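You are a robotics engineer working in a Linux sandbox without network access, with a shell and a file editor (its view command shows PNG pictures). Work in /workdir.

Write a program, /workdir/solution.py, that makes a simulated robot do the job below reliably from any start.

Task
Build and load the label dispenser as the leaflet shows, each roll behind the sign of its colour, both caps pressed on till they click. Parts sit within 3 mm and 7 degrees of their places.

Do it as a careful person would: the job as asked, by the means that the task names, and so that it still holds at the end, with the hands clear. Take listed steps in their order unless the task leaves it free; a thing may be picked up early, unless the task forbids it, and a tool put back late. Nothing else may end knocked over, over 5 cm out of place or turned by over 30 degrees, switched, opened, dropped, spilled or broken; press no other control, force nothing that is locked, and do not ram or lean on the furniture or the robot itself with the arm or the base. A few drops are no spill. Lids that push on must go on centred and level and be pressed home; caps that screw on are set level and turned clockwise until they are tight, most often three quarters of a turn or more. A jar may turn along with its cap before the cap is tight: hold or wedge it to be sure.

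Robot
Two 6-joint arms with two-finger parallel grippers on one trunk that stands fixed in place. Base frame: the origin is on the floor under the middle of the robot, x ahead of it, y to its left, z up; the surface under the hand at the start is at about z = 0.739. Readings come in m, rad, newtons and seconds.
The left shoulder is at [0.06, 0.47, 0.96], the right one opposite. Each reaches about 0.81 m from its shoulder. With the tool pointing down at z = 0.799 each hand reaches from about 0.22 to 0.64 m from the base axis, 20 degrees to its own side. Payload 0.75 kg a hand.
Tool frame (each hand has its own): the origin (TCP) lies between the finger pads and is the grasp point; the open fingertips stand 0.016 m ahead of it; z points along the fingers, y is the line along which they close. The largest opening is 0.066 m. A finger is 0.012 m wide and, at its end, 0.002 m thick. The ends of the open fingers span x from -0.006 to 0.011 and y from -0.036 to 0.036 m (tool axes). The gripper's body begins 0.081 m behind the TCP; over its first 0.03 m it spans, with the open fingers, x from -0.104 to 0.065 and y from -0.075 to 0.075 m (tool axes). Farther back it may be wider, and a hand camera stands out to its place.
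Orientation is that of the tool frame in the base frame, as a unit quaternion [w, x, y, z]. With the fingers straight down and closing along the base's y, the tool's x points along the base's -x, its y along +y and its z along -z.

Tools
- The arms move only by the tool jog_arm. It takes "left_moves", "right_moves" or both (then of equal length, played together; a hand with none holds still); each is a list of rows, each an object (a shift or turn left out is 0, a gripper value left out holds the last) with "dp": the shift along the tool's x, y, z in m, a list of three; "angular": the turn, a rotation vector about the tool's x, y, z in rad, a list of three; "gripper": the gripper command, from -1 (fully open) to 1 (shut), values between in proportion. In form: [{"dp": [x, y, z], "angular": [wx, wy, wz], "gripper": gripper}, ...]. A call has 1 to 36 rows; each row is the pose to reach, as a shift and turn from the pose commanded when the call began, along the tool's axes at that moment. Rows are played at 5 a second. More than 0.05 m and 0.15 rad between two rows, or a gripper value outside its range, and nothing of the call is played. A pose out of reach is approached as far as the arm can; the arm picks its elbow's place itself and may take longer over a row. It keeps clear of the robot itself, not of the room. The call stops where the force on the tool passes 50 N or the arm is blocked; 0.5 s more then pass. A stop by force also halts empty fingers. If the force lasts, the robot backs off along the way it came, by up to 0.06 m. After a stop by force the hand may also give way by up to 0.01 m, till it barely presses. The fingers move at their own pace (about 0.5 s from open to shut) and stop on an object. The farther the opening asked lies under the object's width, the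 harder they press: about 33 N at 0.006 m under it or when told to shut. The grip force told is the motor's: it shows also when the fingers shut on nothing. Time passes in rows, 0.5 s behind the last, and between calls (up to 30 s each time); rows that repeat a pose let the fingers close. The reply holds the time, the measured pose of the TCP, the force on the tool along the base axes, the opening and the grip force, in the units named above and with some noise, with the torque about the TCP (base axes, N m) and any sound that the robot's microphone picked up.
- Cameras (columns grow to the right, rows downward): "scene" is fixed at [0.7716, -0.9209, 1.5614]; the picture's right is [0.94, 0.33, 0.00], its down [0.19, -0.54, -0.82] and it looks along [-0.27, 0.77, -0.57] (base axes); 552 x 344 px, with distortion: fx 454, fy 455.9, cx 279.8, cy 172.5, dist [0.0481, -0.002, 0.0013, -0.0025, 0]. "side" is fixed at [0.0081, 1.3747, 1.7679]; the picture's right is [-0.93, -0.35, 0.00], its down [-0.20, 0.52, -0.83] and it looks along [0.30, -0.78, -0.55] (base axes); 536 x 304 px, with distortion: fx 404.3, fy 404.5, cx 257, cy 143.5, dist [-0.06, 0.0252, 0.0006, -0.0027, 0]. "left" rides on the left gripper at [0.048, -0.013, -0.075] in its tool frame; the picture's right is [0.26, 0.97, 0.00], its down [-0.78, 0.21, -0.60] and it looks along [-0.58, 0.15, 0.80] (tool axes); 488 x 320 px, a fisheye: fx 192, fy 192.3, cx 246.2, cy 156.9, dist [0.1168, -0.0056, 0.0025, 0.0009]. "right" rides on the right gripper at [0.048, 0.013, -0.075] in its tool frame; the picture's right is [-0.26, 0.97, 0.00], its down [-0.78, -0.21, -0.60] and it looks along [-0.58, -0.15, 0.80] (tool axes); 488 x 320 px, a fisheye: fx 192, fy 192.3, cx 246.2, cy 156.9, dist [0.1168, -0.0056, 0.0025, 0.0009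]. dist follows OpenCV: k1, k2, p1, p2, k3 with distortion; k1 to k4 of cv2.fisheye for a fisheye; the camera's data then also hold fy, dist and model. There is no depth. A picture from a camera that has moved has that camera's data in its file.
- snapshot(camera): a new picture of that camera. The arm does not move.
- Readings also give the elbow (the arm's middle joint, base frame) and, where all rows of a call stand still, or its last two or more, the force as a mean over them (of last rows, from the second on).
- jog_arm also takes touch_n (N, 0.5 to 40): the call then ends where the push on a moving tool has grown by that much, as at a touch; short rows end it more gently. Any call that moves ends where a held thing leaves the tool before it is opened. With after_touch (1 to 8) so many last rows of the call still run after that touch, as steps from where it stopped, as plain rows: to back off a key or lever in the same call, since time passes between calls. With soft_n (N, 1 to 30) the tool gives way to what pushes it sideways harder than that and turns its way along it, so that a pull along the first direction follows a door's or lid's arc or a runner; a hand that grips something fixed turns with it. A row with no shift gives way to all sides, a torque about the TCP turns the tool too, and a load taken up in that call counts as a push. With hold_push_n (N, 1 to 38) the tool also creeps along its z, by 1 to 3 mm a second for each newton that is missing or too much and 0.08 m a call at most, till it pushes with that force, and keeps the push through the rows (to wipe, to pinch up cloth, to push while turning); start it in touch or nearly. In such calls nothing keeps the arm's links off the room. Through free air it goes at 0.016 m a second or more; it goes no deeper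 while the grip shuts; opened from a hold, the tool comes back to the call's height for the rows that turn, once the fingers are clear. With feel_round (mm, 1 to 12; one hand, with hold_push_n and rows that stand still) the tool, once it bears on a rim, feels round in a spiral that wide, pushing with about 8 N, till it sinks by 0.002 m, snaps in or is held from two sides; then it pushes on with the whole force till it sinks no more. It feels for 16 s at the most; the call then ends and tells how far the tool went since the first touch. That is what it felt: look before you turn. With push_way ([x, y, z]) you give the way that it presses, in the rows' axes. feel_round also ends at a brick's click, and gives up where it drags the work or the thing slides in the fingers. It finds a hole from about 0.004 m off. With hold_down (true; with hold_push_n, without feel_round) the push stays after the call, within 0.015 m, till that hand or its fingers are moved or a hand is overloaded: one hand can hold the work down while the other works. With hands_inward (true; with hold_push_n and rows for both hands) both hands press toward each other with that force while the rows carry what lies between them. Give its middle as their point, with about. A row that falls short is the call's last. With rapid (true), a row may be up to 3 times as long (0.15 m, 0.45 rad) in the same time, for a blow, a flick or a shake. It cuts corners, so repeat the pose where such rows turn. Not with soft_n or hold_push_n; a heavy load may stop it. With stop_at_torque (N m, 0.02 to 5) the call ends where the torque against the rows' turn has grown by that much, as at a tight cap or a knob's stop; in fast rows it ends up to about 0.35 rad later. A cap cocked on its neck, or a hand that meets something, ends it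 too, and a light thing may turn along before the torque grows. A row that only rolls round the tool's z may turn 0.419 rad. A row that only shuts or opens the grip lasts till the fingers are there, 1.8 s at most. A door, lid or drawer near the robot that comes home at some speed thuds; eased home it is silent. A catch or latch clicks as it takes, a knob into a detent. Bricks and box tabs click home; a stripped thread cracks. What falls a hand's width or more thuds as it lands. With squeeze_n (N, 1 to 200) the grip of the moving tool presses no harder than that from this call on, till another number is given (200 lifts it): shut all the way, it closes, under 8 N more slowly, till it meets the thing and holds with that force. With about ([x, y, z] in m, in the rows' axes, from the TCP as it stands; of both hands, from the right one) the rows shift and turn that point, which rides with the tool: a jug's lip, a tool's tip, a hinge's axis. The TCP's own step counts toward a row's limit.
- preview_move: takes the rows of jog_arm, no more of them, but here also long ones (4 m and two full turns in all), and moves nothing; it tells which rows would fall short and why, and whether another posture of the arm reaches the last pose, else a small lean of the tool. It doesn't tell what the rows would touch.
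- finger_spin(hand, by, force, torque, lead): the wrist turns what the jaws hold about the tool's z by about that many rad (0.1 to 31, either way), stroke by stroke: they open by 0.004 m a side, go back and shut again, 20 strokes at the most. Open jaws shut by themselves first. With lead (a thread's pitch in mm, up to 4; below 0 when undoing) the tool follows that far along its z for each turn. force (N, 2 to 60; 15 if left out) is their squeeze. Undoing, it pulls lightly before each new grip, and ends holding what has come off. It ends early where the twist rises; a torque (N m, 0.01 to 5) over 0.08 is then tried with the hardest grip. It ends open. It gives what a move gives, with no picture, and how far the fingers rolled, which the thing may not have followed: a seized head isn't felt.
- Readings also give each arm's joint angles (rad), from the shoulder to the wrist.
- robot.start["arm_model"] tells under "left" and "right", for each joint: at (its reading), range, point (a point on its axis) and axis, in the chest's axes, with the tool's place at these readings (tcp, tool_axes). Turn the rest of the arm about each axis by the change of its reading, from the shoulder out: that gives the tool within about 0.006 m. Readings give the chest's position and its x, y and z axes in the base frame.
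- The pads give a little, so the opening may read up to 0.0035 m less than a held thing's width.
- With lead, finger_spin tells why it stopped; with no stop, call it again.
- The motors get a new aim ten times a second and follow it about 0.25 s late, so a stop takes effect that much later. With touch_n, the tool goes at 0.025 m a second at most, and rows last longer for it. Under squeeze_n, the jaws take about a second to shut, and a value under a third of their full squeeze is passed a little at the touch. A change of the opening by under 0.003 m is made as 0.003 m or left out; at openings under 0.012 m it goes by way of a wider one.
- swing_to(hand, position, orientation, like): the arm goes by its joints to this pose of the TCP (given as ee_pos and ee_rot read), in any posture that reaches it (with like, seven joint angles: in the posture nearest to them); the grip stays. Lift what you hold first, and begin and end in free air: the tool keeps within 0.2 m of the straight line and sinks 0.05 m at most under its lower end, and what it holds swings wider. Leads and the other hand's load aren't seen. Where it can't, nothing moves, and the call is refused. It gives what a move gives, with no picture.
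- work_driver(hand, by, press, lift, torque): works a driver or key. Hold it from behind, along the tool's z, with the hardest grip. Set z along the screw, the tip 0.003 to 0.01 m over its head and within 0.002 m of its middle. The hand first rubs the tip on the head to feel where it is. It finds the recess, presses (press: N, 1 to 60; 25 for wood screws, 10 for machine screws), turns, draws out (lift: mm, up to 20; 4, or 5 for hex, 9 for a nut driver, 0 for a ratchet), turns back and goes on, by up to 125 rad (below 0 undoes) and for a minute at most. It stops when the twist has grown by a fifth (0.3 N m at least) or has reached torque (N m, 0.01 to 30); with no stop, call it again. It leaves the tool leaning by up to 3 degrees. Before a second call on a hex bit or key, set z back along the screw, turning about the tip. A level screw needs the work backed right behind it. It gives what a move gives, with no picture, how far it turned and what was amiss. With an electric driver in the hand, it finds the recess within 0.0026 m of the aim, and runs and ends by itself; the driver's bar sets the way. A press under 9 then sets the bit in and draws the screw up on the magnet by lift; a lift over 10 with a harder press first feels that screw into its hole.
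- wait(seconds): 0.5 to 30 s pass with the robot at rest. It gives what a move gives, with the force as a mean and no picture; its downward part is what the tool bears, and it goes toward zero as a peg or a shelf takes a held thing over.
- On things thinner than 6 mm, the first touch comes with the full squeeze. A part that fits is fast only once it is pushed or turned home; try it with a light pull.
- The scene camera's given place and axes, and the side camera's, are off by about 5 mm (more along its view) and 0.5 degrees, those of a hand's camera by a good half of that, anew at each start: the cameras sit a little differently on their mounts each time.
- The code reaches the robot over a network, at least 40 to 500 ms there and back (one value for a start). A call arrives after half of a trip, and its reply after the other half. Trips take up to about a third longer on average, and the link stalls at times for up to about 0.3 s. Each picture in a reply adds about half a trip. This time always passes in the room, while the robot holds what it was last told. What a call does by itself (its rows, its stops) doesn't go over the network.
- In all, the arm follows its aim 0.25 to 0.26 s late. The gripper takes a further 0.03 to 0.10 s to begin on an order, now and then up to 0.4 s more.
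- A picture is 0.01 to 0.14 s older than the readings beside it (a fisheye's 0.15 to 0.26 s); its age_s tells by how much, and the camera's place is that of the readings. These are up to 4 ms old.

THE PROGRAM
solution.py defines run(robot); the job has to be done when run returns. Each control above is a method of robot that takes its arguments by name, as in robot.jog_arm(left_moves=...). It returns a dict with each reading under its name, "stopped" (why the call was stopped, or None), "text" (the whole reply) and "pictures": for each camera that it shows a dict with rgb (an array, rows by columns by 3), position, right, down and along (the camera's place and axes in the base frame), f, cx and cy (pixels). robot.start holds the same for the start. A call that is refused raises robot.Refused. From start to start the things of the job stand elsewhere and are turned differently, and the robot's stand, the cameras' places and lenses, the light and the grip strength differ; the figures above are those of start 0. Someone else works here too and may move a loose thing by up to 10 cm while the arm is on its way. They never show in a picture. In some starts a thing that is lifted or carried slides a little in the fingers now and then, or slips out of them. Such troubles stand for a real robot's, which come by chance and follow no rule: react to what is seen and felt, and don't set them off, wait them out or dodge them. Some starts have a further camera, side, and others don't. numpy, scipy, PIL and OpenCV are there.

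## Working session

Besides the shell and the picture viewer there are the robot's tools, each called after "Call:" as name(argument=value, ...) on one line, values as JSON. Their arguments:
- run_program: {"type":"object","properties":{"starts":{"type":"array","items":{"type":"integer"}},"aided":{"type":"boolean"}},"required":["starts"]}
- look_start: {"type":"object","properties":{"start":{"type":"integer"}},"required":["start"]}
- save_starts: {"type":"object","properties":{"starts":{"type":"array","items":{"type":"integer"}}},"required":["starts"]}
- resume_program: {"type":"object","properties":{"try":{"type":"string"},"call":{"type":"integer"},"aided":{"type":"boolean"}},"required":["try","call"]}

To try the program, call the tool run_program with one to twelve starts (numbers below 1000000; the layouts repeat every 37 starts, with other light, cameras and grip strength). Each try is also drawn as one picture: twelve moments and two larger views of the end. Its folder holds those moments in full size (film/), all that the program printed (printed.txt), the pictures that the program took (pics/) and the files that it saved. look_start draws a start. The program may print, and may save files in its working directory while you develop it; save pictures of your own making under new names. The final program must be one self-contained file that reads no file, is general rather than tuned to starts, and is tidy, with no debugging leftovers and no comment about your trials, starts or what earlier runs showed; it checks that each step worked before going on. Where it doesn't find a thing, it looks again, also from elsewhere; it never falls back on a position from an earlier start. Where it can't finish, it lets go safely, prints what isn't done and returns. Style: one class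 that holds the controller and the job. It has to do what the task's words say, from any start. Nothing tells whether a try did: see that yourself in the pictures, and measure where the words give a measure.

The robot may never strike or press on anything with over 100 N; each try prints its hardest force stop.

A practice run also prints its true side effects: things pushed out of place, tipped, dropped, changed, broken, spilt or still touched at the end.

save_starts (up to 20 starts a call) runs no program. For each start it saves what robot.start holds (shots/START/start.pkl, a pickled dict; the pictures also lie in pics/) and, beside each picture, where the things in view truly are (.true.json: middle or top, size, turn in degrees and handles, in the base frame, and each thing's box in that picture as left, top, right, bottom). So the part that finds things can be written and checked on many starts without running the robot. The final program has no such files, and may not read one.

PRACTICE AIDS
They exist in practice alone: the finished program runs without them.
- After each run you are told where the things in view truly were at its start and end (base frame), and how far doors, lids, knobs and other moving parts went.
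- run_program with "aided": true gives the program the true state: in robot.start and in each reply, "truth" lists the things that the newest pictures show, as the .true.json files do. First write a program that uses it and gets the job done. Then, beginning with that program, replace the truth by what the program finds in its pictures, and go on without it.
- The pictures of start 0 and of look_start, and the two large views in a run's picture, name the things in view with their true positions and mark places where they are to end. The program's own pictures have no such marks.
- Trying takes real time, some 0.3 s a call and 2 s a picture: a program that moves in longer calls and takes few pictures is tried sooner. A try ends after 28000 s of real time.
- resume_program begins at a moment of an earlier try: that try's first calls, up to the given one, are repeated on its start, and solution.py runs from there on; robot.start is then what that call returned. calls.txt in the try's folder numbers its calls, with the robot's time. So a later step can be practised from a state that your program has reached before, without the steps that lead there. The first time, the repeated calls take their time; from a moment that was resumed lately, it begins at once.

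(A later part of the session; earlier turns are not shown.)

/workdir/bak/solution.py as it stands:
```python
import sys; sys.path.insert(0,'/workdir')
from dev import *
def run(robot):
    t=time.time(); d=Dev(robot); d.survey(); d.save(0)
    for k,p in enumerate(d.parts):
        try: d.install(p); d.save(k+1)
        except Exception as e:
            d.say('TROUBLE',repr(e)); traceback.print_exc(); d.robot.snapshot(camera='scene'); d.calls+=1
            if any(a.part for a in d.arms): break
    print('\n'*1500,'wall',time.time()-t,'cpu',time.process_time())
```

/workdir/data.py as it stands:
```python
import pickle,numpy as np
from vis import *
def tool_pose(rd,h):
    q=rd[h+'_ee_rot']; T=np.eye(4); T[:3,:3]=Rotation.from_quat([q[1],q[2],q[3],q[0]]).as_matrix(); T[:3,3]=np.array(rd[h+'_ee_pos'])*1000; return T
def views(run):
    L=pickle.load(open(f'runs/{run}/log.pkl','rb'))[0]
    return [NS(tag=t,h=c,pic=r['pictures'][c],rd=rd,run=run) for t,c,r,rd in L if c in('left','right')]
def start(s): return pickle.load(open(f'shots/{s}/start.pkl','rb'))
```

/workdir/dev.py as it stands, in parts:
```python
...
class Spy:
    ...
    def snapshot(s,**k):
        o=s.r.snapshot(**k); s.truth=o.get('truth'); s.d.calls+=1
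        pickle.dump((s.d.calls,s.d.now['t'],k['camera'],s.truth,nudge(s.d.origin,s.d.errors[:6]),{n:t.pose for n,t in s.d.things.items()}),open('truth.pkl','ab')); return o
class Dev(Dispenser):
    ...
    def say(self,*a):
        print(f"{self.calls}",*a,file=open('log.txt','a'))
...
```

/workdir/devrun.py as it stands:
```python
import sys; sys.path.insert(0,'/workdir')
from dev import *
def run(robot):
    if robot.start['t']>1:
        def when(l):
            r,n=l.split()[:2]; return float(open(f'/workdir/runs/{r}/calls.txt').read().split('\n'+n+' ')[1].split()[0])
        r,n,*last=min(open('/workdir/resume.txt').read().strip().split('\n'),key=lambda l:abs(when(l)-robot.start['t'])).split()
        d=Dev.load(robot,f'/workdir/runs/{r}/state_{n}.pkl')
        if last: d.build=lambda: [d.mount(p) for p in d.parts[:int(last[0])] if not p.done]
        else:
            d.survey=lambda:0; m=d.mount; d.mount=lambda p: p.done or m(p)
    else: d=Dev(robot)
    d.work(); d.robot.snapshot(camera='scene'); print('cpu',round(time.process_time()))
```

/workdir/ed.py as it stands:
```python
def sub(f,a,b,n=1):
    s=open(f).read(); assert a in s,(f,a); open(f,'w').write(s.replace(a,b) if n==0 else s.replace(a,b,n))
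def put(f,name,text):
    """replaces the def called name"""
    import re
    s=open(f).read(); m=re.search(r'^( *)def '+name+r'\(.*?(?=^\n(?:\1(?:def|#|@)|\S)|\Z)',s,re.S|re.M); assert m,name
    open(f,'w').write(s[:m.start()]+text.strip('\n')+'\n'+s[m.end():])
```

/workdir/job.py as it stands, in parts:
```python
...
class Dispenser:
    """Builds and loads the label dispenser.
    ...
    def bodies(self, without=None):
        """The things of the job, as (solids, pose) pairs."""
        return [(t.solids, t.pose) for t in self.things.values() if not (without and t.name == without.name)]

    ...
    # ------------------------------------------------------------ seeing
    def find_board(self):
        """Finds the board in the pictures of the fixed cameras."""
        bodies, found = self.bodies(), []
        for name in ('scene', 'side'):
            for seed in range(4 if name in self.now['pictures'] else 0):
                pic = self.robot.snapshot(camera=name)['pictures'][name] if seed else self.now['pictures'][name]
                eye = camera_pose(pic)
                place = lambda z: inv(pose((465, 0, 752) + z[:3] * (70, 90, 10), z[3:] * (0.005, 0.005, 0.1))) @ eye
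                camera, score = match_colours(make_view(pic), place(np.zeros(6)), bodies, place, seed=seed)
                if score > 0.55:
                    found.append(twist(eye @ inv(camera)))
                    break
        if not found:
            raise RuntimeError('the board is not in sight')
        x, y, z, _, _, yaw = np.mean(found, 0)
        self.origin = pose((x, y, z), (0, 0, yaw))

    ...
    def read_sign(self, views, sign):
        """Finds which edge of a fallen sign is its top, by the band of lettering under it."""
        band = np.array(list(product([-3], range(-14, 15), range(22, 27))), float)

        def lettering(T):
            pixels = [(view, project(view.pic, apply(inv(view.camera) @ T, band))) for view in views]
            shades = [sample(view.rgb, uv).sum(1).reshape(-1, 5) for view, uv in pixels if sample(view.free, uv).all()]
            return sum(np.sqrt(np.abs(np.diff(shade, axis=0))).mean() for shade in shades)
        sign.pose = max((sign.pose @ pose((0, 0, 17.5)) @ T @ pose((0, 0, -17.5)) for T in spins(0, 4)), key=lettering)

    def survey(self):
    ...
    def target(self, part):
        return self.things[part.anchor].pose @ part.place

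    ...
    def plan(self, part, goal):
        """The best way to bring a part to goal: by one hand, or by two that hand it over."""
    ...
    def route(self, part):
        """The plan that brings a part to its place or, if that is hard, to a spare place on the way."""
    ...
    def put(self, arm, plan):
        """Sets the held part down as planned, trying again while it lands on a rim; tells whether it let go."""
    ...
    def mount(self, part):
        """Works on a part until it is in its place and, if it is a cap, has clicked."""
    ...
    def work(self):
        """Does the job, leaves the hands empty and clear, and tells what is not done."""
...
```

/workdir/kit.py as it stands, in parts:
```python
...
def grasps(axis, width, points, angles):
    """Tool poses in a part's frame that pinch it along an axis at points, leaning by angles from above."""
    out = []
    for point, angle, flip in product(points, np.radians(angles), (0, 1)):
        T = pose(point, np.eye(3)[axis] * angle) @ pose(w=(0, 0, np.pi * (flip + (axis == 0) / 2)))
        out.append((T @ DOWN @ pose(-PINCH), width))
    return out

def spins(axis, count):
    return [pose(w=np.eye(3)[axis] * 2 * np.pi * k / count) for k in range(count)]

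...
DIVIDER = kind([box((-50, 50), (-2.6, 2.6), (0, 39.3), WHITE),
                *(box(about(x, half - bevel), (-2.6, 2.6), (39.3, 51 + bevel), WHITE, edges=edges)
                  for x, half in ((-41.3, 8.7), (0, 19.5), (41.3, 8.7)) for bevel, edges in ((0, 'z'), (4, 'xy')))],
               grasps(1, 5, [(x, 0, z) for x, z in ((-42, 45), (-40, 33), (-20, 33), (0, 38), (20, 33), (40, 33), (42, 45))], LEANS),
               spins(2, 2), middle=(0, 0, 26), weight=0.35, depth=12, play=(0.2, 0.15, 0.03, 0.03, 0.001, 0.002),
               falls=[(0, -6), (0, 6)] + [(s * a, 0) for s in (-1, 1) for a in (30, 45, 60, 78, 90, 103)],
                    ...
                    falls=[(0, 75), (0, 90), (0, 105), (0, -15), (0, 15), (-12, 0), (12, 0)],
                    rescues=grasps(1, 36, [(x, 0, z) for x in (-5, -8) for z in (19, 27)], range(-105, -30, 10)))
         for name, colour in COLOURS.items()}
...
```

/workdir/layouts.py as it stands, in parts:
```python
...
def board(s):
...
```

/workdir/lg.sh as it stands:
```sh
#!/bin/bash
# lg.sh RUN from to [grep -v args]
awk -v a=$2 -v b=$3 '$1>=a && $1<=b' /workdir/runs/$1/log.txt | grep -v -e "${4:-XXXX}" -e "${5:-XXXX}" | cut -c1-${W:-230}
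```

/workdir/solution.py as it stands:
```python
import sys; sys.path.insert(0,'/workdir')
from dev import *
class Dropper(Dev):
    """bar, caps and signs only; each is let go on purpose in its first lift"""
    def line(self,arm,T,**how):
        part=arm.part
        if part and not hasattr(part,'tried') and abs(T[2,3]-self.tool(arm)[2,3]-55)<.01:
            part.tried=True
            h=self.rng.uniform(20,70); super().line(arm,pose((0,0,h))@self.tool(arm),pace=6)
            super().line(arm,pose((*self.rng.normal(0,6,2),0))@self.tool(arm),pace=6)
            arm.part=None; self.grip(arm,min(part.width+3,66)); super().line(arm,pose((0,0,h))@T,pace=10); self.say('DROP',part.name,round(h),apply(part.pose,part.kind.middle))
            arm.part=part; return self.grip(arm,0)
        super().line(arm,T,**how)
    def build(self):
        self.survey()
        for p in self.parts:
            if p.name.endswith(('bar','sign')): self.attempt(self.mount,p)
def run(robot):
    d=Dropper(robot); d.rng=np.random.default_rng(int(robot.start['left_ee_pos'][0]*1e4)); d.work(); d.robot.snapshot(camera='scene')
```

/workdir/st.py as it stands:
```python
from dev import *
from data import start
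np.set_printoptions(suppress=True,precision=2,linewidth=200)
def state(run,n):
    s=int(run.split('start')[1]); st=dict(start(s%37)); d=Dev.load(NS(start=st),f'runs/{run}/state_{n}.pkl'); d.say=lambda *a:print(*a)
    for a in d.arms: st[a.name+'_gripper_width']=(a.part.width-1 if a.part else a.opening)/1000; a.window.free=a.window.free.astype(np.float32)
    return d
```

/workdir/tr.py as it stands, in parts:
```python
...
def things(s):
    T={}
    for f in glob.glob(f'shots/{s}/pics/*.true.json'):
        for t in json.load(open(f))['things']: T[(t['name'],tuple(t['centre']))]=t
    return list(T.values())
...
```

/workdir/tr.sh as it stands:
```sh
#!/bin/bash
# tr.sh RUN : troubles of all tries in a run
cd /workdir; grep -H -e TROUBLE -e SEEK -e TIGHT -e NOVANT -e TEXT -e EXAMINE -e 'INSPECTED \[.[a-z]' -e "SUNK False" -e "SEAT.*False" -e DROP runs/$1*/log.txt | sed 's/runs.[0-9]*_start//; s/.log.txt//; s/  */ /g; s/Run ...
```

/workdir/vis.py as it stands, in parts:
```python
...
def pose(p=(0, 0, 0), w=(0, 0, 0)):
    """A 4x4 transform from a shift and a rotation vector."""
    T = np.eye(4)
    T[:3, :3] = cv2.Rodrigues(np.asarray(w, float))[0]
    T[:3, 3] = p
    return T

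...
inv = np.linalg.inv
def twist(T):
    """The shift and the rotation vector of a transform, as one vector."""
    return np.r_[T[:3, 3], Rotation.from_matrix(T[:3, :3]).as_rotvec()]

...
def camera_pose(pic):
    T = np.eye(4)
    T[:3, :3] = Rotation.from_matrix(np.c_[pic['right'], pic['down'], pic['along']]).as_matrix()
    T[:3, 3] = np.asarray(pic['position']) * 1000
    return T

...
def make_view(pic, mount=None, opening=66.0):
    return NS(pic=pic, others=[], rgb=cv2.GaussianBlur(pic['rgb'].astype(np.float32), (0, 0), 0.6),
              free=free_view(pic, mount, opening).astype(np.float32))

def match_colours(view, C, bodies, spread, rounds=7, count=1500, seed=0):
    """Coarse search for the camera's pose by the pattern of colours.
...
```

```bash
cd /workdir && cat > t_flip.py <<'E'
from job import *
from data import start
from layouts import board
from multiprocessing import Pool
def one(s):
    o=f'{s:2d}'
    for n in (2,1):
        DIVIDER.turns=np.array(spins(2,n))
        d=Dispenser(NS(start=start(s))); c,a=board(s); d.origin=pose(c*1000,(0,0,a))
        for p in d.parts[:4]:
            pl=d.plan(p,d.target(p)); o+=f' {pl.cost:5.1f}'+(' H'[bool(pl.taker)] if pl.cost<np.inf else ' '); p.pose=d.target(p)
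        o+=' |'
    return o
if __name__=='__main__':
    for o in Pool(2).map(one,[0,1,2,3,4,6,8,10,18,19,26,27,28,29,32]): print(o)
E
time OMP_NUM_THREADS=1 python3 t_flip.py
```

```text
 0   6.7    1.7    0.2    0.2  |   6.7    1.7    0.2    0.2  |
 1   8.8H   5.4    1.2    0.2  |  40.9H   5.4    1.2    0.2  |
 2   8.8H   6.5H   4.0    0.9  |  13.7H  13.7H   4.0    0.9  |
 3   8.8H   8.9H   2.3    0.4  |  40.9H  11.1    2.3    0.4  |
 4   6.5H   8.8H   8.1H   7.1H |  17.4H  14.4H  14.2H   8.4  |
 6   6.5H   7.8H   4.4    1.4  |  14.1H  13.4    4.4    1.4  |
 8   8.9H   3.5    0.6    0.0  |  42.0H   3.5    0.6    0.0  |
10   8.9    2.8    0.7    0.2  |   8.9    2.8    0.7    0.2  |
18   6.5H   8.8H   6.6H   6.1  |  17.6H  14.3H  14.2H   6.1  |
19   6.5H   6.5H   7.5H   5.6  |  19.0H  14.5H  15.3H   5.6  |
26   6.6H   8.8H   8.8H   8.8H |  40.9H  23.9H  14.1H   9.4  |
27   6.5H   7.2H   5.7    2.2  |  14.1H  13.7H   5.7    2.2  |
28   7.7    8.8H   8.8H   3.2  |   7.7   23.4H  23.7H   3.2  |
29   6.6H   8.3H   3.5    1.0  |  13.7H  13.3    3.5    1.0  |
32   6.5H   6.8H  13.8    4.7  |  42.3H  14.3H  13.8    4.7  |
real	0m33.139s
user	0m57.272s
sys	0m3.965s
```

```bash
cd /workdir && python3 - <<'E'
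from ed import *
sub('kit.py','''rescues=grasps(1, 36, [(x, 0, z) for x in (-5, -8) for z in (19, 27)], range(-105, -30, 10)))''',
'''rescues=[(turn @ T, width) for turn in spins(2, 2)
                             for T, width in grasps(1, 36, product((-2, -5, -8), [0], (8, 19, 27)), range(-125, -30, 10))])''')
E
cat > t_sign.py <<'E'
from st import *
for r,n,p in (('027_start1',96,'red'),('027_start3',176,'green'),('027_start6',96,'red'),('027_start6',193,'green'),('027_start8',349,'green'),('027_start10',183,'green')):
    d=state(r,n); s=d.things[p+' sign']
    for q in d.parts[:12]: q.pose=d.target(q)
    T0=s.pose
    for T in spins(2,2):
        s.pose=T0@T; print(r,'Y%+.0f'%s.pose[1,1],end=' '); d.route(s)
E
OMP_NUM_THREADS=1 python3 t_sign.py
```

```text
027_start1 Y-0 plan red sign 2.0s cost 26.0 right at [-8.  0.  8.] dir [-15.23   3.64] cam 70 HANDOVER [ 0. 13. 29.]
027_start1 Y+0 plan red sign 0.8s cost 26.1 right at [ 8. -0.  8.] dir [-15.23   3.64] cam 70 HANDOVER [ 0. 13. 29.]
027_start3 Y-1 plan green sign 1.8s cost 10.0 right at [-8.  0.  8.] dir [ 0.35 -0.18] cam 75 HANDOVER [ 0. 13. 29.]
027_start3 Y+1 plan green sign 1.5s cost 10.1 right at [ 8. -0.  8.] dir [ 0.35 -0.18] cam 75 HANDOVER [ 0. 13. 29.]
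027_start6 Y-1 plan red sign 0.6s cost 11.0 right at [-8.  0.  8.] dir [-6.21 -0.96] cam 80 HANDOVER [ 0. 13. 29.]
027_start6 Y+1 plan red sign 0.6s cost 11.0 right at [ 8. -0.  8.] dir [-6.21 -0.96] cam 80 HANDOVER [ 0. 13. 29.]
027_start6 Y+1 plan green sign 1.1s cost 15.8 right at [-8.  0.  8.] dir [ 4.64 -0.45] cam 79 HANDOVER [ 0. 13. 29.]
027_start6 Y-1 plan green sign 0.9s cost 15.9 right at [ 8. -0.  8.] dir [ 4.64 -0.45] cam 79 HANDOVER [ 0. 13. 29.]
027_start8 Y+1 plan green sign 1.3s cost 8.1 right at [-8.  0.  8.] dir [-4.35 -0.26] cam 71 HANDOVER [ 0. 13. 29.]
027_start8 Y-1 plan green sign 0.6s cost 8.1 right at [ 8. -0.  8.] dir [-4.35 -0.26] cam 71 HANDOVER [ 0. 13. 29.]
027_start10 Y-1 plan green sign 1.6s cost 9.5 right at [-8.  0.  8.] dir [-5.6  -0.18] cam 79 HANDOVER [ 0. 13. 29.]
027_start10 Y+1 plan green sign 0.7s cost 9.6 right at [ 8. -0.  8.] dir [-5.6  -0.18] cam 79 HANDOVER [ 0. 13. 29.]
```

```bash
cd /workdir && python3 - <<'E'
from ed import *
sub('job.py','''        sign.pose = max((sign.pose @ pose((0, 0, 17.5)) @ T @ pose((0, 0, -17.5)) for T in spins(0, 4)), key=lettering)
''','''        upright = max((sign.pose @ pose((0, 0, 17.5)) @ T @ pose((0, 0, -17.5)) for T in spins(0, 4)), key=lettering)
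        sign.pose = max(upright @ spins(2, 2), key=lambda T: T[1, 1])
''')
E
./lg.sh 027_start8 156 196 look settle | cut -c1-200; ./lg.sh 027_start8 313 332 look sight | cut -c1-200; python3 err.py 027_start8 "yellow sign" 170 196; python3 err.py 027_start8 "yellow sign" 325 335;  python3 err.py 027_start8 "guide bar" 170 196 | tail -2; grep " look" runs/027_start8/log.txt | awk '$1==180||$1==181'
```

```text
156   SEEK yellow sign loose True [43, 44, 45] [0.3, 0.0, 0.0] mid [ -24.5 -190.6   17. ]  -30 -330 -13]
156 plan yellow sign 0.1s cost 0.3 right at [ 0.  0. 26.] dir [13.7 -1.8] cam 84
161     sight yellow sign True 47 0.35 [0.3 -0.8 0.2 | 5 0 2] 37 0.68 [1.8 4.0 2.6 | 150 -100 104] at [-18.1 -187.1 3.9 | 101 -428 117]
163     sight yellow sign True 42 0.57 [0.4 0.1 0.2 | 2 -0 1] 43 0.61 [1.4 1.7 1.2 | 40 -10 -21] at [-17.9 -187.0 4.2 | 102 -429 118]
167     sight yellow sign True 40 0.43 [0.3 0.0 0.1 | -0 0 0] 56 0.69 [-0.7 0.1 0.8 | -1 -103 5] at [-22.6 -188.3 55.8 | 91 -321 112]
167   TOOK yellow sign w 36.8 slip [4.6 0.1 0.8 | 1 -105 5]
167 plan yellow sign 0.0s cost 0.0 right at [ 1.8  0.1 26.6] dir [18.6  6.2] cam 87
169   vantage left [-92.6 164.6 143.8] 2.3s
171     sight guide bar True 518 0.77 [0.0 0.1 -0.0 | 0 -0 1] 518 0.78 [0.0 0.1 -0.0 | -0 -0 1] at [-24.6 -0.0 28.0 | -0 0 0]
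171     sight yellow sign True 76 0.62 [0.2 -0.0 -0.3 | -0 -9 0] 75 0.65 [2.1 0.0 -3.2 | 1 -37 5] at [-26.5 1.4 70.2 | 3 11 -2]
174     sight guide bar True 497 0.78 [-0.0 0.1 0.0 | 0 0 0] 497 0.78 [-0.0 0.1 0.0 | 0 0 0] at [-24.7 0.1 28.0 | -0 0 -0]
174     sight yellow sign True 74 0.62 [0.4 0.0 -0.4 | 0 21 -0] 74 0.63 [0.9 0.1 -1.2 | 1 15 -0] at [-23.7 0.8 49.9 | 1 -18 -0]
179   LOWER 7:(0.2 -0.6 8.1 F3) 4:(0.6 -0.2 6.6 F6) 0:(0.7 0.2 6.5 F11) P2_6:(0.2 -0.4 6.5 F4)  -1 2 8]
181     sight guide bar True 493 0.77 [0.0 -0.1 -0.0 | -0 0 -1] 493 0.77 [0.0 -0.1 -0.0 | 0 0 -1] at [-24.6 0.1 28.0 | -0 0 -3]
181     sight yellow sign True 49 0.66 [-0.1 0.0 0.1 | 0 6 -0] 52 0.64 [-0.1 0.2 0.5 | 0 47 -0] at [-24.3 -0.1 37.4 | -0 -3 7]
181   SUNK False [0.3 -0.2 6.4 | -0 -3 10]
185     sight guide bar True 505 0.78 [-0.1 0.0 0.0 | 0 0 1] 505 0.78 [-0.1 0.0 0.0 | 0 0 1] at [-24.9 0.1 28.0 | -0 0 -0]
185     sight yellow sign True 74 0.65 [-0.4 -0.0 0.3 | -0 -22 0] 71 0.66 [0.5 0.1 -1.0 | 0 -35 2] at [-25.9 0.5 50.1 | -0 23 1]
193   LOWER 8:(0.2 -1.0 7.5 F2) 4:(0.2 -0.2 6.1 F3) 1:(0.3 0.7 5.7 F10) P2_5:(-0.6 -0.5 5.3 F3)  -1 -3 26]
195     sight guide bar True 491 0.76 [0.2 -0.6 0.0 | -0 0 -3] 491 0.76 [0.3 -0.8 -0.0 | 0 0 -4] at [-24.2 -0.4 28.0 | -0 0 -6]
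195     sight yellow sign True 47 0.62 [0.0 -0.0 -0.2 | 0 4 -1] 47 0.62 [0.6 -0.1 -0.6 | 5 55 -2] at [-25.3 -0.4 36.2 | -2 -8 28]
195   SUNK False [-1.2 -0.0 5.2 | -1 -8 34]
317     settle [-0.7 -0.4 1.7 | -2 1 -0]
324   LOWER 8:(-0.7 -1.0 8.2 F7) 4:(-0.4 -0.7 8.2 F12) P2_8:(-1.5 -1.2 5.9 F3) 2:(-1.7 0.9 4.9 F6) 0:(-1.9 0.8 2.9 F8) P2_2:(-2.0 -0.3 0.9 F4) 0:(-2.1 1.3 0.8 F3)  1 6 26]
326   SUNK True [-1.3 -0.5 0.7 | 1 0 30]
329   RELEASE yellow sign -0.5 -0.5 -0.5 0.5
331   SEAT yellow sign True 72 0.80 [0.1 0.3 0.0 | -2 1 -6] 72 0.82 [0.6 -0.1 0.1 | -16 -14 -1]
331 plan green sign 0.0s cost 0.0 right at [ 0.  0. 26.] dir [-0.  0.] cam 75
170 [-24.    3.7  89.6] [-2.7 -2.7 -2.8]
171 [-24.    3.7  89.6] [-2.7 -2.7 -2.8]
173 [-22.    3.8  68.6] [-2.3 -3.3 -1.3]
174 [-22.    3.8  68.6] [-2.3 -3.3 -1.3]
180 [-22.9   2.8  56.6] [-1.5 -3.  -1.6]
181 [-22.9   2.8  56.6] [-1.5 -3.  -1.6]
184 [-22.9   2.8  69.6] [-2.1 -2.2 -1.9]
185 [-22.9   2.8  69.6] [-2.1 -2.2 -1.9]
194 [-22.9   1.8  55.6] [-2.7 -2.2 -1.8]
195 [-22.9   1.8  55.6] [-2.7 -2.2 -1.8]
325 [-23.9   1.7  49.6] [-1.4 -1.5 -0.3]
326 [-23.9   1.7  49.6] [-1.4 -1.5 -0.3]
330 [-23.    3.8  48.6] [-2.5 -3.6  0.6]
331 [-23.    3.8  48.6] [-2.5 -3.6  0.6]
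334 [-23.    3.8  48.6] [-1.1 -2.9 -0.1]
194 [-23.9   0.7  33.6] [-1.  -0.7  0.4]
195 [-23.9   0.7  33.6] [-0.8 -0.6  0.4]
180   look 53 l 1223 0.89 [0.1 0.1 -0.1 | 0 -0 0] base [-0.4 -0.1 -0.0 | 0 0 -1] w 66.0
181   look 54 r 893 0.88 [0.1 -0.1 0.0 | 1 -0 1] base [-0.3 -0.1 -0.0 | 0 0 -2] w 36.8
```

```bash
cd /workdir && python3 - <<'E'
from ed import *
sub('devrun.py',"if last: d.build=","if last and not last[0].isdigit(): p=d.things[' '.join(last)]; p.lost=True; d.build=lambda: d.mount(p)\n        elif last: d.build=")
E
cp devrun.py solution.py; printf '027_start1 96 red sign\n027_start6 96 red sign\n027_start3 176 green sign\n' > resume.txt
```

```text
(no output)
```

Call:
resume_program(try="027_start1", call=96, aided=true)

```text
start 1: the program ran to its end; ended at 341 s after 59 calls; force stops 0; side effects: none; picture: runs/028_start1/film.png
truly, at the start (base frame, m): divider plate middle [0.486, 0.271, 0.774], turned -95.0 degrees; divider plate middle [0.482, 0.226, 0.774], turned -95.0 degrees; divider plate middle [0.478, 0.181, 0.774], turned -95.0 degrees; divider plate middle [0.474, 0.136, 0.774], turned -95.0 degrees; roller middle [0.308, 0.218, 0.763], turned -95.0 degrees; roller middle [0.364, 0.213, 0.763], turned -95.0 degrees; sticker roll middle [0.445, -0.321, 0.781], turned -95.0 degrees; lane sign middle [0.333, -0.386, 0.764], turned -95.0 degrees; sticker roll middle [0.437, -0.405, 0.781], turned -95.0 degrees; lane sign middle [0.346, -0.237, 0.764], turned -95.0 degrees; sticker roll middle [0.452, -0.236, 0.781], turned -95.0 degrees; lane sign middle [0.34, -0.311, 0.764], turned -95.0 degrees; guide bar middle [0.278, -0.04, 0.761], turned -95.0 degrees; push cap middle [0.266, -0.24, 0.756], turned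 -95.0 degrees; push cap middle [0.26, -0.31, 0.756], turned -95.0 degrees; dispenser kit board middle [0.383, -0.049, 0.749], turned -95.0 degrees
truly, at the end (base frame, m): divider plate middle [0.486, 0.271, 0.774], turned -95.0 degrees; divider plate middle [0.482, 0.226, 0.774], turned -95.0 degrees; divider plate middle [0.478, 0.181, 0.774], turned -95.0 degrees; divider plate middle [0.474, 0.136, 0.774], turned -95.0 degrees; roller middle [0.308, 0.218, 0.763], turned -95.0 degrees; roller middle [0.364, 0.213, 0.763], turned -95.0 degrees; sticker roll middle [0.445, -0.321, 0.782], turned -95.0 degrees; lane sign middle [0.365, 0.011, 0.795], turned -95.0 degrees; sticker roll middle [0.437, -0.405, 0.782], turned -95.0 degrees; lane sign middle [0.346, -0.237, 0.764], turned -95.0 degrees; sticker roll middle [0.452, -0.236, 0.782], turned -95.0 degrees; lane sign middle [0.34, -0.311, 0.764], turned -95.0 degrees; guide bar middle [0.36, -0.048, 0.781], turned -95.0 degrees; push cap middle [0.266, -0.24, 0.756], turned -95.0 degrees; push cap middle [0.26, -0.31, 0.756], turned -95.0 degrees
Not done: divider 1, divider 2, divider 3, divider 4, far roller, near roller, left cap, right cap, yellow roll, red roll, green roll, yellow sign, green sign.
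cpu 19
```

Call:
resume_program(try="027_start6", call=96, aided=true)

```text
start 6: the program ran to its end; ended at 434 s after 54 calls; force stops 0; side effects: none; picture: runs/029_start6/film.png
truly, at the start (base frame, m): divider plate middle [0.609, 0.342, 0.789], turned -90.0 degrees; divider plate middle [0.608, 0.297, 0.789], turned -90.0 degrees; divider plate middle [0.608, 0.252, 0.789], turned -90.0 degrees; divider plate middle [0.608, 0.207, 0.789], turned -90.0 degrees; roller middle [0.435, 0.275, 0.778], turned -90.0 degrees; roller middle [0.491, 0.275, 0.778], turned -90.0 degrees; sticker roll middle [0.615, -0.251, 0.796], turned -90.0 degrees; lane sign middle [0.509, -0.325, 0.779], turned -90.0 degrees; sticker roll middle [0.614, -0.336, 0.796], turned -90.0 degrees; lane sign middle [0.51, -0.175, 0.779], turned -90.0 degrees; sticker roll middle [0.615, -0.166, 0.796], turned -90.0 degrees; lane sign middle [0.51, -0.25, 0.779], turned -90.0 degrees; guide bar middle [0.426, 0.015, 0.776], turned -90.0 degrees; push cap middle [0.43, -0.185, 0.771], turned -90.0 degrees; push cap middle [0.43, -0.255, 0.771], turned -90.0 degrees; dispenser kit board middle [0.531, 0.015, 0.764], turned -90.0 degrees
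truly, at the end (base frame, m): divider plate middle [0.609, 0.342, 0.789], turned -90.0 degrees; divider plate middle [0.608, 0.297, 0.789], turned -90.0 degrees; divider plate middle [0.608, 0.252, 0.789], turned -90.0 degrees; divider plate middle [0.608, 0.207, 0.789], turned -90.0 degrees; roller middle [0.435, 0.275, 0.778], turned -90.0 degrees; roller middle [0.491, 0.275, 0.778], turned -90.0 degrees; sticker roll middle [0.615, -0.251, 0.796], turned -90.0 degrees; lane sign middle [0.509, 0.075, 0.81], turned -90.0 degrees; sticker roll middle [0.614, -0.336, 0.796], turned -90.0 degrees; lane sign middle [0.51, -0.175, 0.779], turned -90.0 degrees; sticker roll middle [0.615, -0.166, 0.796], turned -90.0 degrees; lane sign middle [0.51, -0.25, 0.779], turned -90.0 degrees; guide bar middle [0.508, 0.014, 0.796], turned -90.0 degrees; push cap middle [0.43, -0.185, 0.771], turned -90.0 degrees; push cap middle [0.43, -0.255, 0.771], turned -90.0 degrees
Not done: divider 1, divider 2, divider 3, divider 4, far roller, near roller, left cap, right cap, yellow roll, red roll, green roll, yellow sign, green sign.
cpu 12
```

```bash
cd /workdir && ./tr.sh 028; ./tr.sh 029; grep -h -e plan -e TOOK -e SEAT runs/02[89]*/log.txt | cut -c1-150
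```

```text
1:100 SEEK red sign loose True [26, 27] [5.0, 4.8, 4.8] mid [ -3.6 -337. 7.5] -33 1925 15]
1:100 TROUBLE ('no hand can bring the red sign to its place') 
1:104 SEEK red sign loose True [28, 29] [7.4, 7.1, 7.0] mid [ -5.1 -337.9 8.7] 2 1849 -20]
6:102 SEEK red sign loose True [26, 27] [1.3, 1.2, 1.1] mid [ -48.5 -354.6 3.4] 3 1578 -10]
100 plan red sign 2.5s cost inf
104 plan red sign 1.4s cost 9.0 right at [-8.  0.  8.] dir [-0.9 -0.7] cam 76 HANDOVER [ 0. 13. 29.]
115   TOOK red sign w 35.0 slip [-0.4 0.1 -1.1 | -1 5 -0]
115 plan red sign 0.5s cost 5.8 right at [-8.4  0.1  6.9] dir [-5.9 -0.5] cam 80 HANDOVER [ 0. 13. 29.]
130   TOOK red sign w 4.8 slip [-0.0 -1.2 -1.5 | -0 1 -0]
130 plan red sign 0.0s cost 0.8 left at [ 0.  11.8 27.5] dir [-19.2 -36. ] cam 32
152   SEAT red sign True 64 0.78 [0.1 -0.5 -0.0 | 1 10 4] 64 0.76 [0.2 -0.9 -0.2 | -7 7 5]
102 plan red sign 0.6s cost 9.7 right at [ 8. -0.  8.] dir [-5.4 -0.2] cam 79 HANDOVER [ 0. 13. 29.]
111   TOOK red sign w 35.3 slip [-0.5 0.1 1.0 | 0 -15 -0]
111 plan red sign 0.5s cost 6.9 right at [7.4 0.  9.1] dir [-4.6 -0.3] cam 79 HANDOVER [ 0. 13. 29.]
123   TOOK red sign w 5.0 slip [0.0 0.0 -0.4 | 6 0 0]
123 plan red sign 0.0s cost 1.1 left at [ 0.  12.8 28.7] dir [  7.9 -39.1] cam 46
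146   SEAT red sign True 83 0.88 [0.0 0.2 -0.0 | -1 14 0] 83 0.87 [0.0 0.1 -0.0 | -4 13 0]
```

```bash
cd /workdir && python3 - <<'E'
from ed import *
put('job.py','find_board','''    def spot_board(self, camera):
        """The board's place in the base frame as a camera sees it in one of a few pictures, or None."""
        for seed in range(4):
            pic = self.robot.snapshot(camera=camera)['pictures'][camera] if seed else self.now['pictures'][camera]
            eye = camera_pose(pic)
            place = lambda z: inv(self.origin @ pose(z[:3] * (70, 90, 10), z[3:] * (0.005, 0.005, 0.1))) @ eye
            seen, score = match_colours(make_view(pic), place(np.zeros(6)), self.bodies(), place, seed=seed)
            if score > 0.55:
                return twist(eye @ inv(seen))

    def find_board(self):
        """Finds the board by the fixed cameras."""
        found = [self.spot_board(camera) for camera in ('scene', 'side') if camera in self.now['pictures']]
        found = [place for place in found if place is not None]
        if not found:
            raise RuntimeError('the board is not in sight')
        x, y, z, _, _, yaw = np.mean(found, 0)
        self.origin = pose((x, y, z), (0, 0, yaw))
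''')
E
cat > t_hb.py <<'E'
from job import *
from data import start
from layouts import board
from multiprocessing import Pool
np.set_printoptions(suppress=True,precision=0,linewidth=200)
def one(s):
    d=Dispenser(NS(start=start(s))); c,a=board(s); o=f'{s:2d}'
    for cam in ('scene','left','right'):
        pic=d.now['pictures'][cam]; eye=camera_pose(pic); arm={a_.name:a_ for a_ in d.arms}.get(cam); t=.04 if arm else .005
        place = lambda z: inv(d.origin @ pose(z[:3] * (70, 90, 10), z[3:] * (t, t, 0.1))) @ eye
        seen,score=match_colours(make_view(pic,arm and arm.mount),place(np.zeros(6)),d.bodies(),place)
        w=twist(eye@inv(seen)); o+=f' | {score:.2f} {np.r_[w[:3]-c*1000,(w[5]-a)*57]}'
    return o
if __name__=='__main__':
    for o in Pool(2).map(one,range(0,37,3)): print(o)
E
time OMP_NUM_THREADS=1 python3 t_hb.py
```

```text
 0 | 0.85 [-4. -6. 12.  0.] | 0.85 [ 4. -9.  2. -1.] | 0.84 [-5. -3. -6. -5.]
 3 | 0.84 [8. 4. 2. 0.] | 0.82 [ 7. 19. -8. -4.] | 0.83 [-6. -5. -0.  0.]
 6 | 0.87 [-4. 10.  7. -0.] | 0.75 [ 4. -4.  3. -2.] | 0.86 [-6. -3. -6.  1.]
 9 | 0.82 [2. 7. 5. 0.] | 0.85 [-4. 19. -4.  2.] | 0.89 [-4.  8.  3.  2.]
12 | 0.78 [-1.  1. -5.  1.] | 0.78 [-21. -11.   2.  -6.] | 0.79 [22. -9.  3. -0.]
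15 | 0.82 [  2.   2. -10.   0.] | 0.78 [ -5.   8. -11.   2.] | 0.83 [ -8.   1. -12.   1.]
18 | 0.79 [  1.  -3. -14.  -0.] | 0.86 [  8.  18. -17.   0.] | 0.84 [-12.  -1.  -1.   1.]
21 | 0.73 [ 2. -1. -0.  1.] | 0.86 [-2.  1.  3.  2.] | 0.86 [13. -1.  2. -4.]
24 | 0.82 [-10.   8.  -4.   1.] | 0.73 [ 5.  3. -5.  3.] | 0.86 [  5. -14.  -9.   2.]
27 | 0.83 [11. -6. -6. -0.] | 0.82 [ 15.  31. -16.   3.] | 0.81 [ -4.   8. -15.   1.]
30 | 0.82 [-3.  4. -3.  0.] | 0.86 [11. 13. -9. -0.] | 0.81 [25. -9. -4.  1.]
33 | 0.81 [13. -5.  9.  0.] | 0.82 [ -4. -15.   4.  -3.] | 0.82 [ 1. -2. -1. -2.]
36 | 0.69 [ 1. -3. -5.  0.] | 0.80 [19.  1.  7. -2.] | 0.83 [  1. -14.  -6.  -1.]
real	0m14.887s
user	0m25.578s
sys	0m1.562s
```

```bash
cd /workdir && python3 - <<'E'
from ed import *
put('job.py','spot_board','''    def spot_board(self, camera, mount=None):
        """A list of the board's place in the base frame, if a camera sees it in one of a few pictures."""
        tilt = 0.005 if mount is None else 0.04
        for seed in range(4 if camera in self.now['pictures'] else 0):
            pic = self.robot.snapshot(camera=camera)['pictures'][camera] if seed else self.now['pictures'][camera]
            eye = camera_pose(pic)
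            place = lambda z: inv(self.origin @ pose(z[:3] * (70, 90, 10), z[3:] * (tilt, tilt, 0.1))) @ eye
            seen, score = match_colours(make_view(pic, mount), place(np.zeros(6)), self.bodies(), place, seed=seed)
            if score > 0.55:
                return [twist(eye @ inv(seen))]
        return []
''')
put('job.py','find_board','''    def find_board(self):
        """Finds the board by the fixed cameras or else, more roughly, by those of the hands."""
        found = self.spot_board('scene') + self.spot_board('side')
        if not found:
            found = [place for arm in self.arms for place in self.spot_board(arm.name, arm.mount)]
            self.doubt[5, 5] = 0.05 ** 2
        if not found:
            raise RuntimeError('the board is not in sight')
        x, y, z, _, _, yaw = np.mean(found, 0)
        self.origin = pose((x, y, z), (0, 0, yaw))
''')
E
cat > solution.py <<'E'
import sys; sys.path.insert(0,'/workdir')
from dev import *
class D(Dev):
    def spot_board(self,camera,mount=None):
        blind=int(self.now['left_ee_pos'][0]*1e4)%3==0; self.say('TEXT blind') if blind and camera=='scene' else 0
        return [] if blind and mount is None else super().spot_board(camera,mount)
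def run(robot):
    d=D(robot); d.work(); d.robot.snapshot(camera='scene')
E
mkdir -p bak/r030 && cp vis.py kin.py kit.py job.py dev.py bak/r030/
```

```text
(no output)
```

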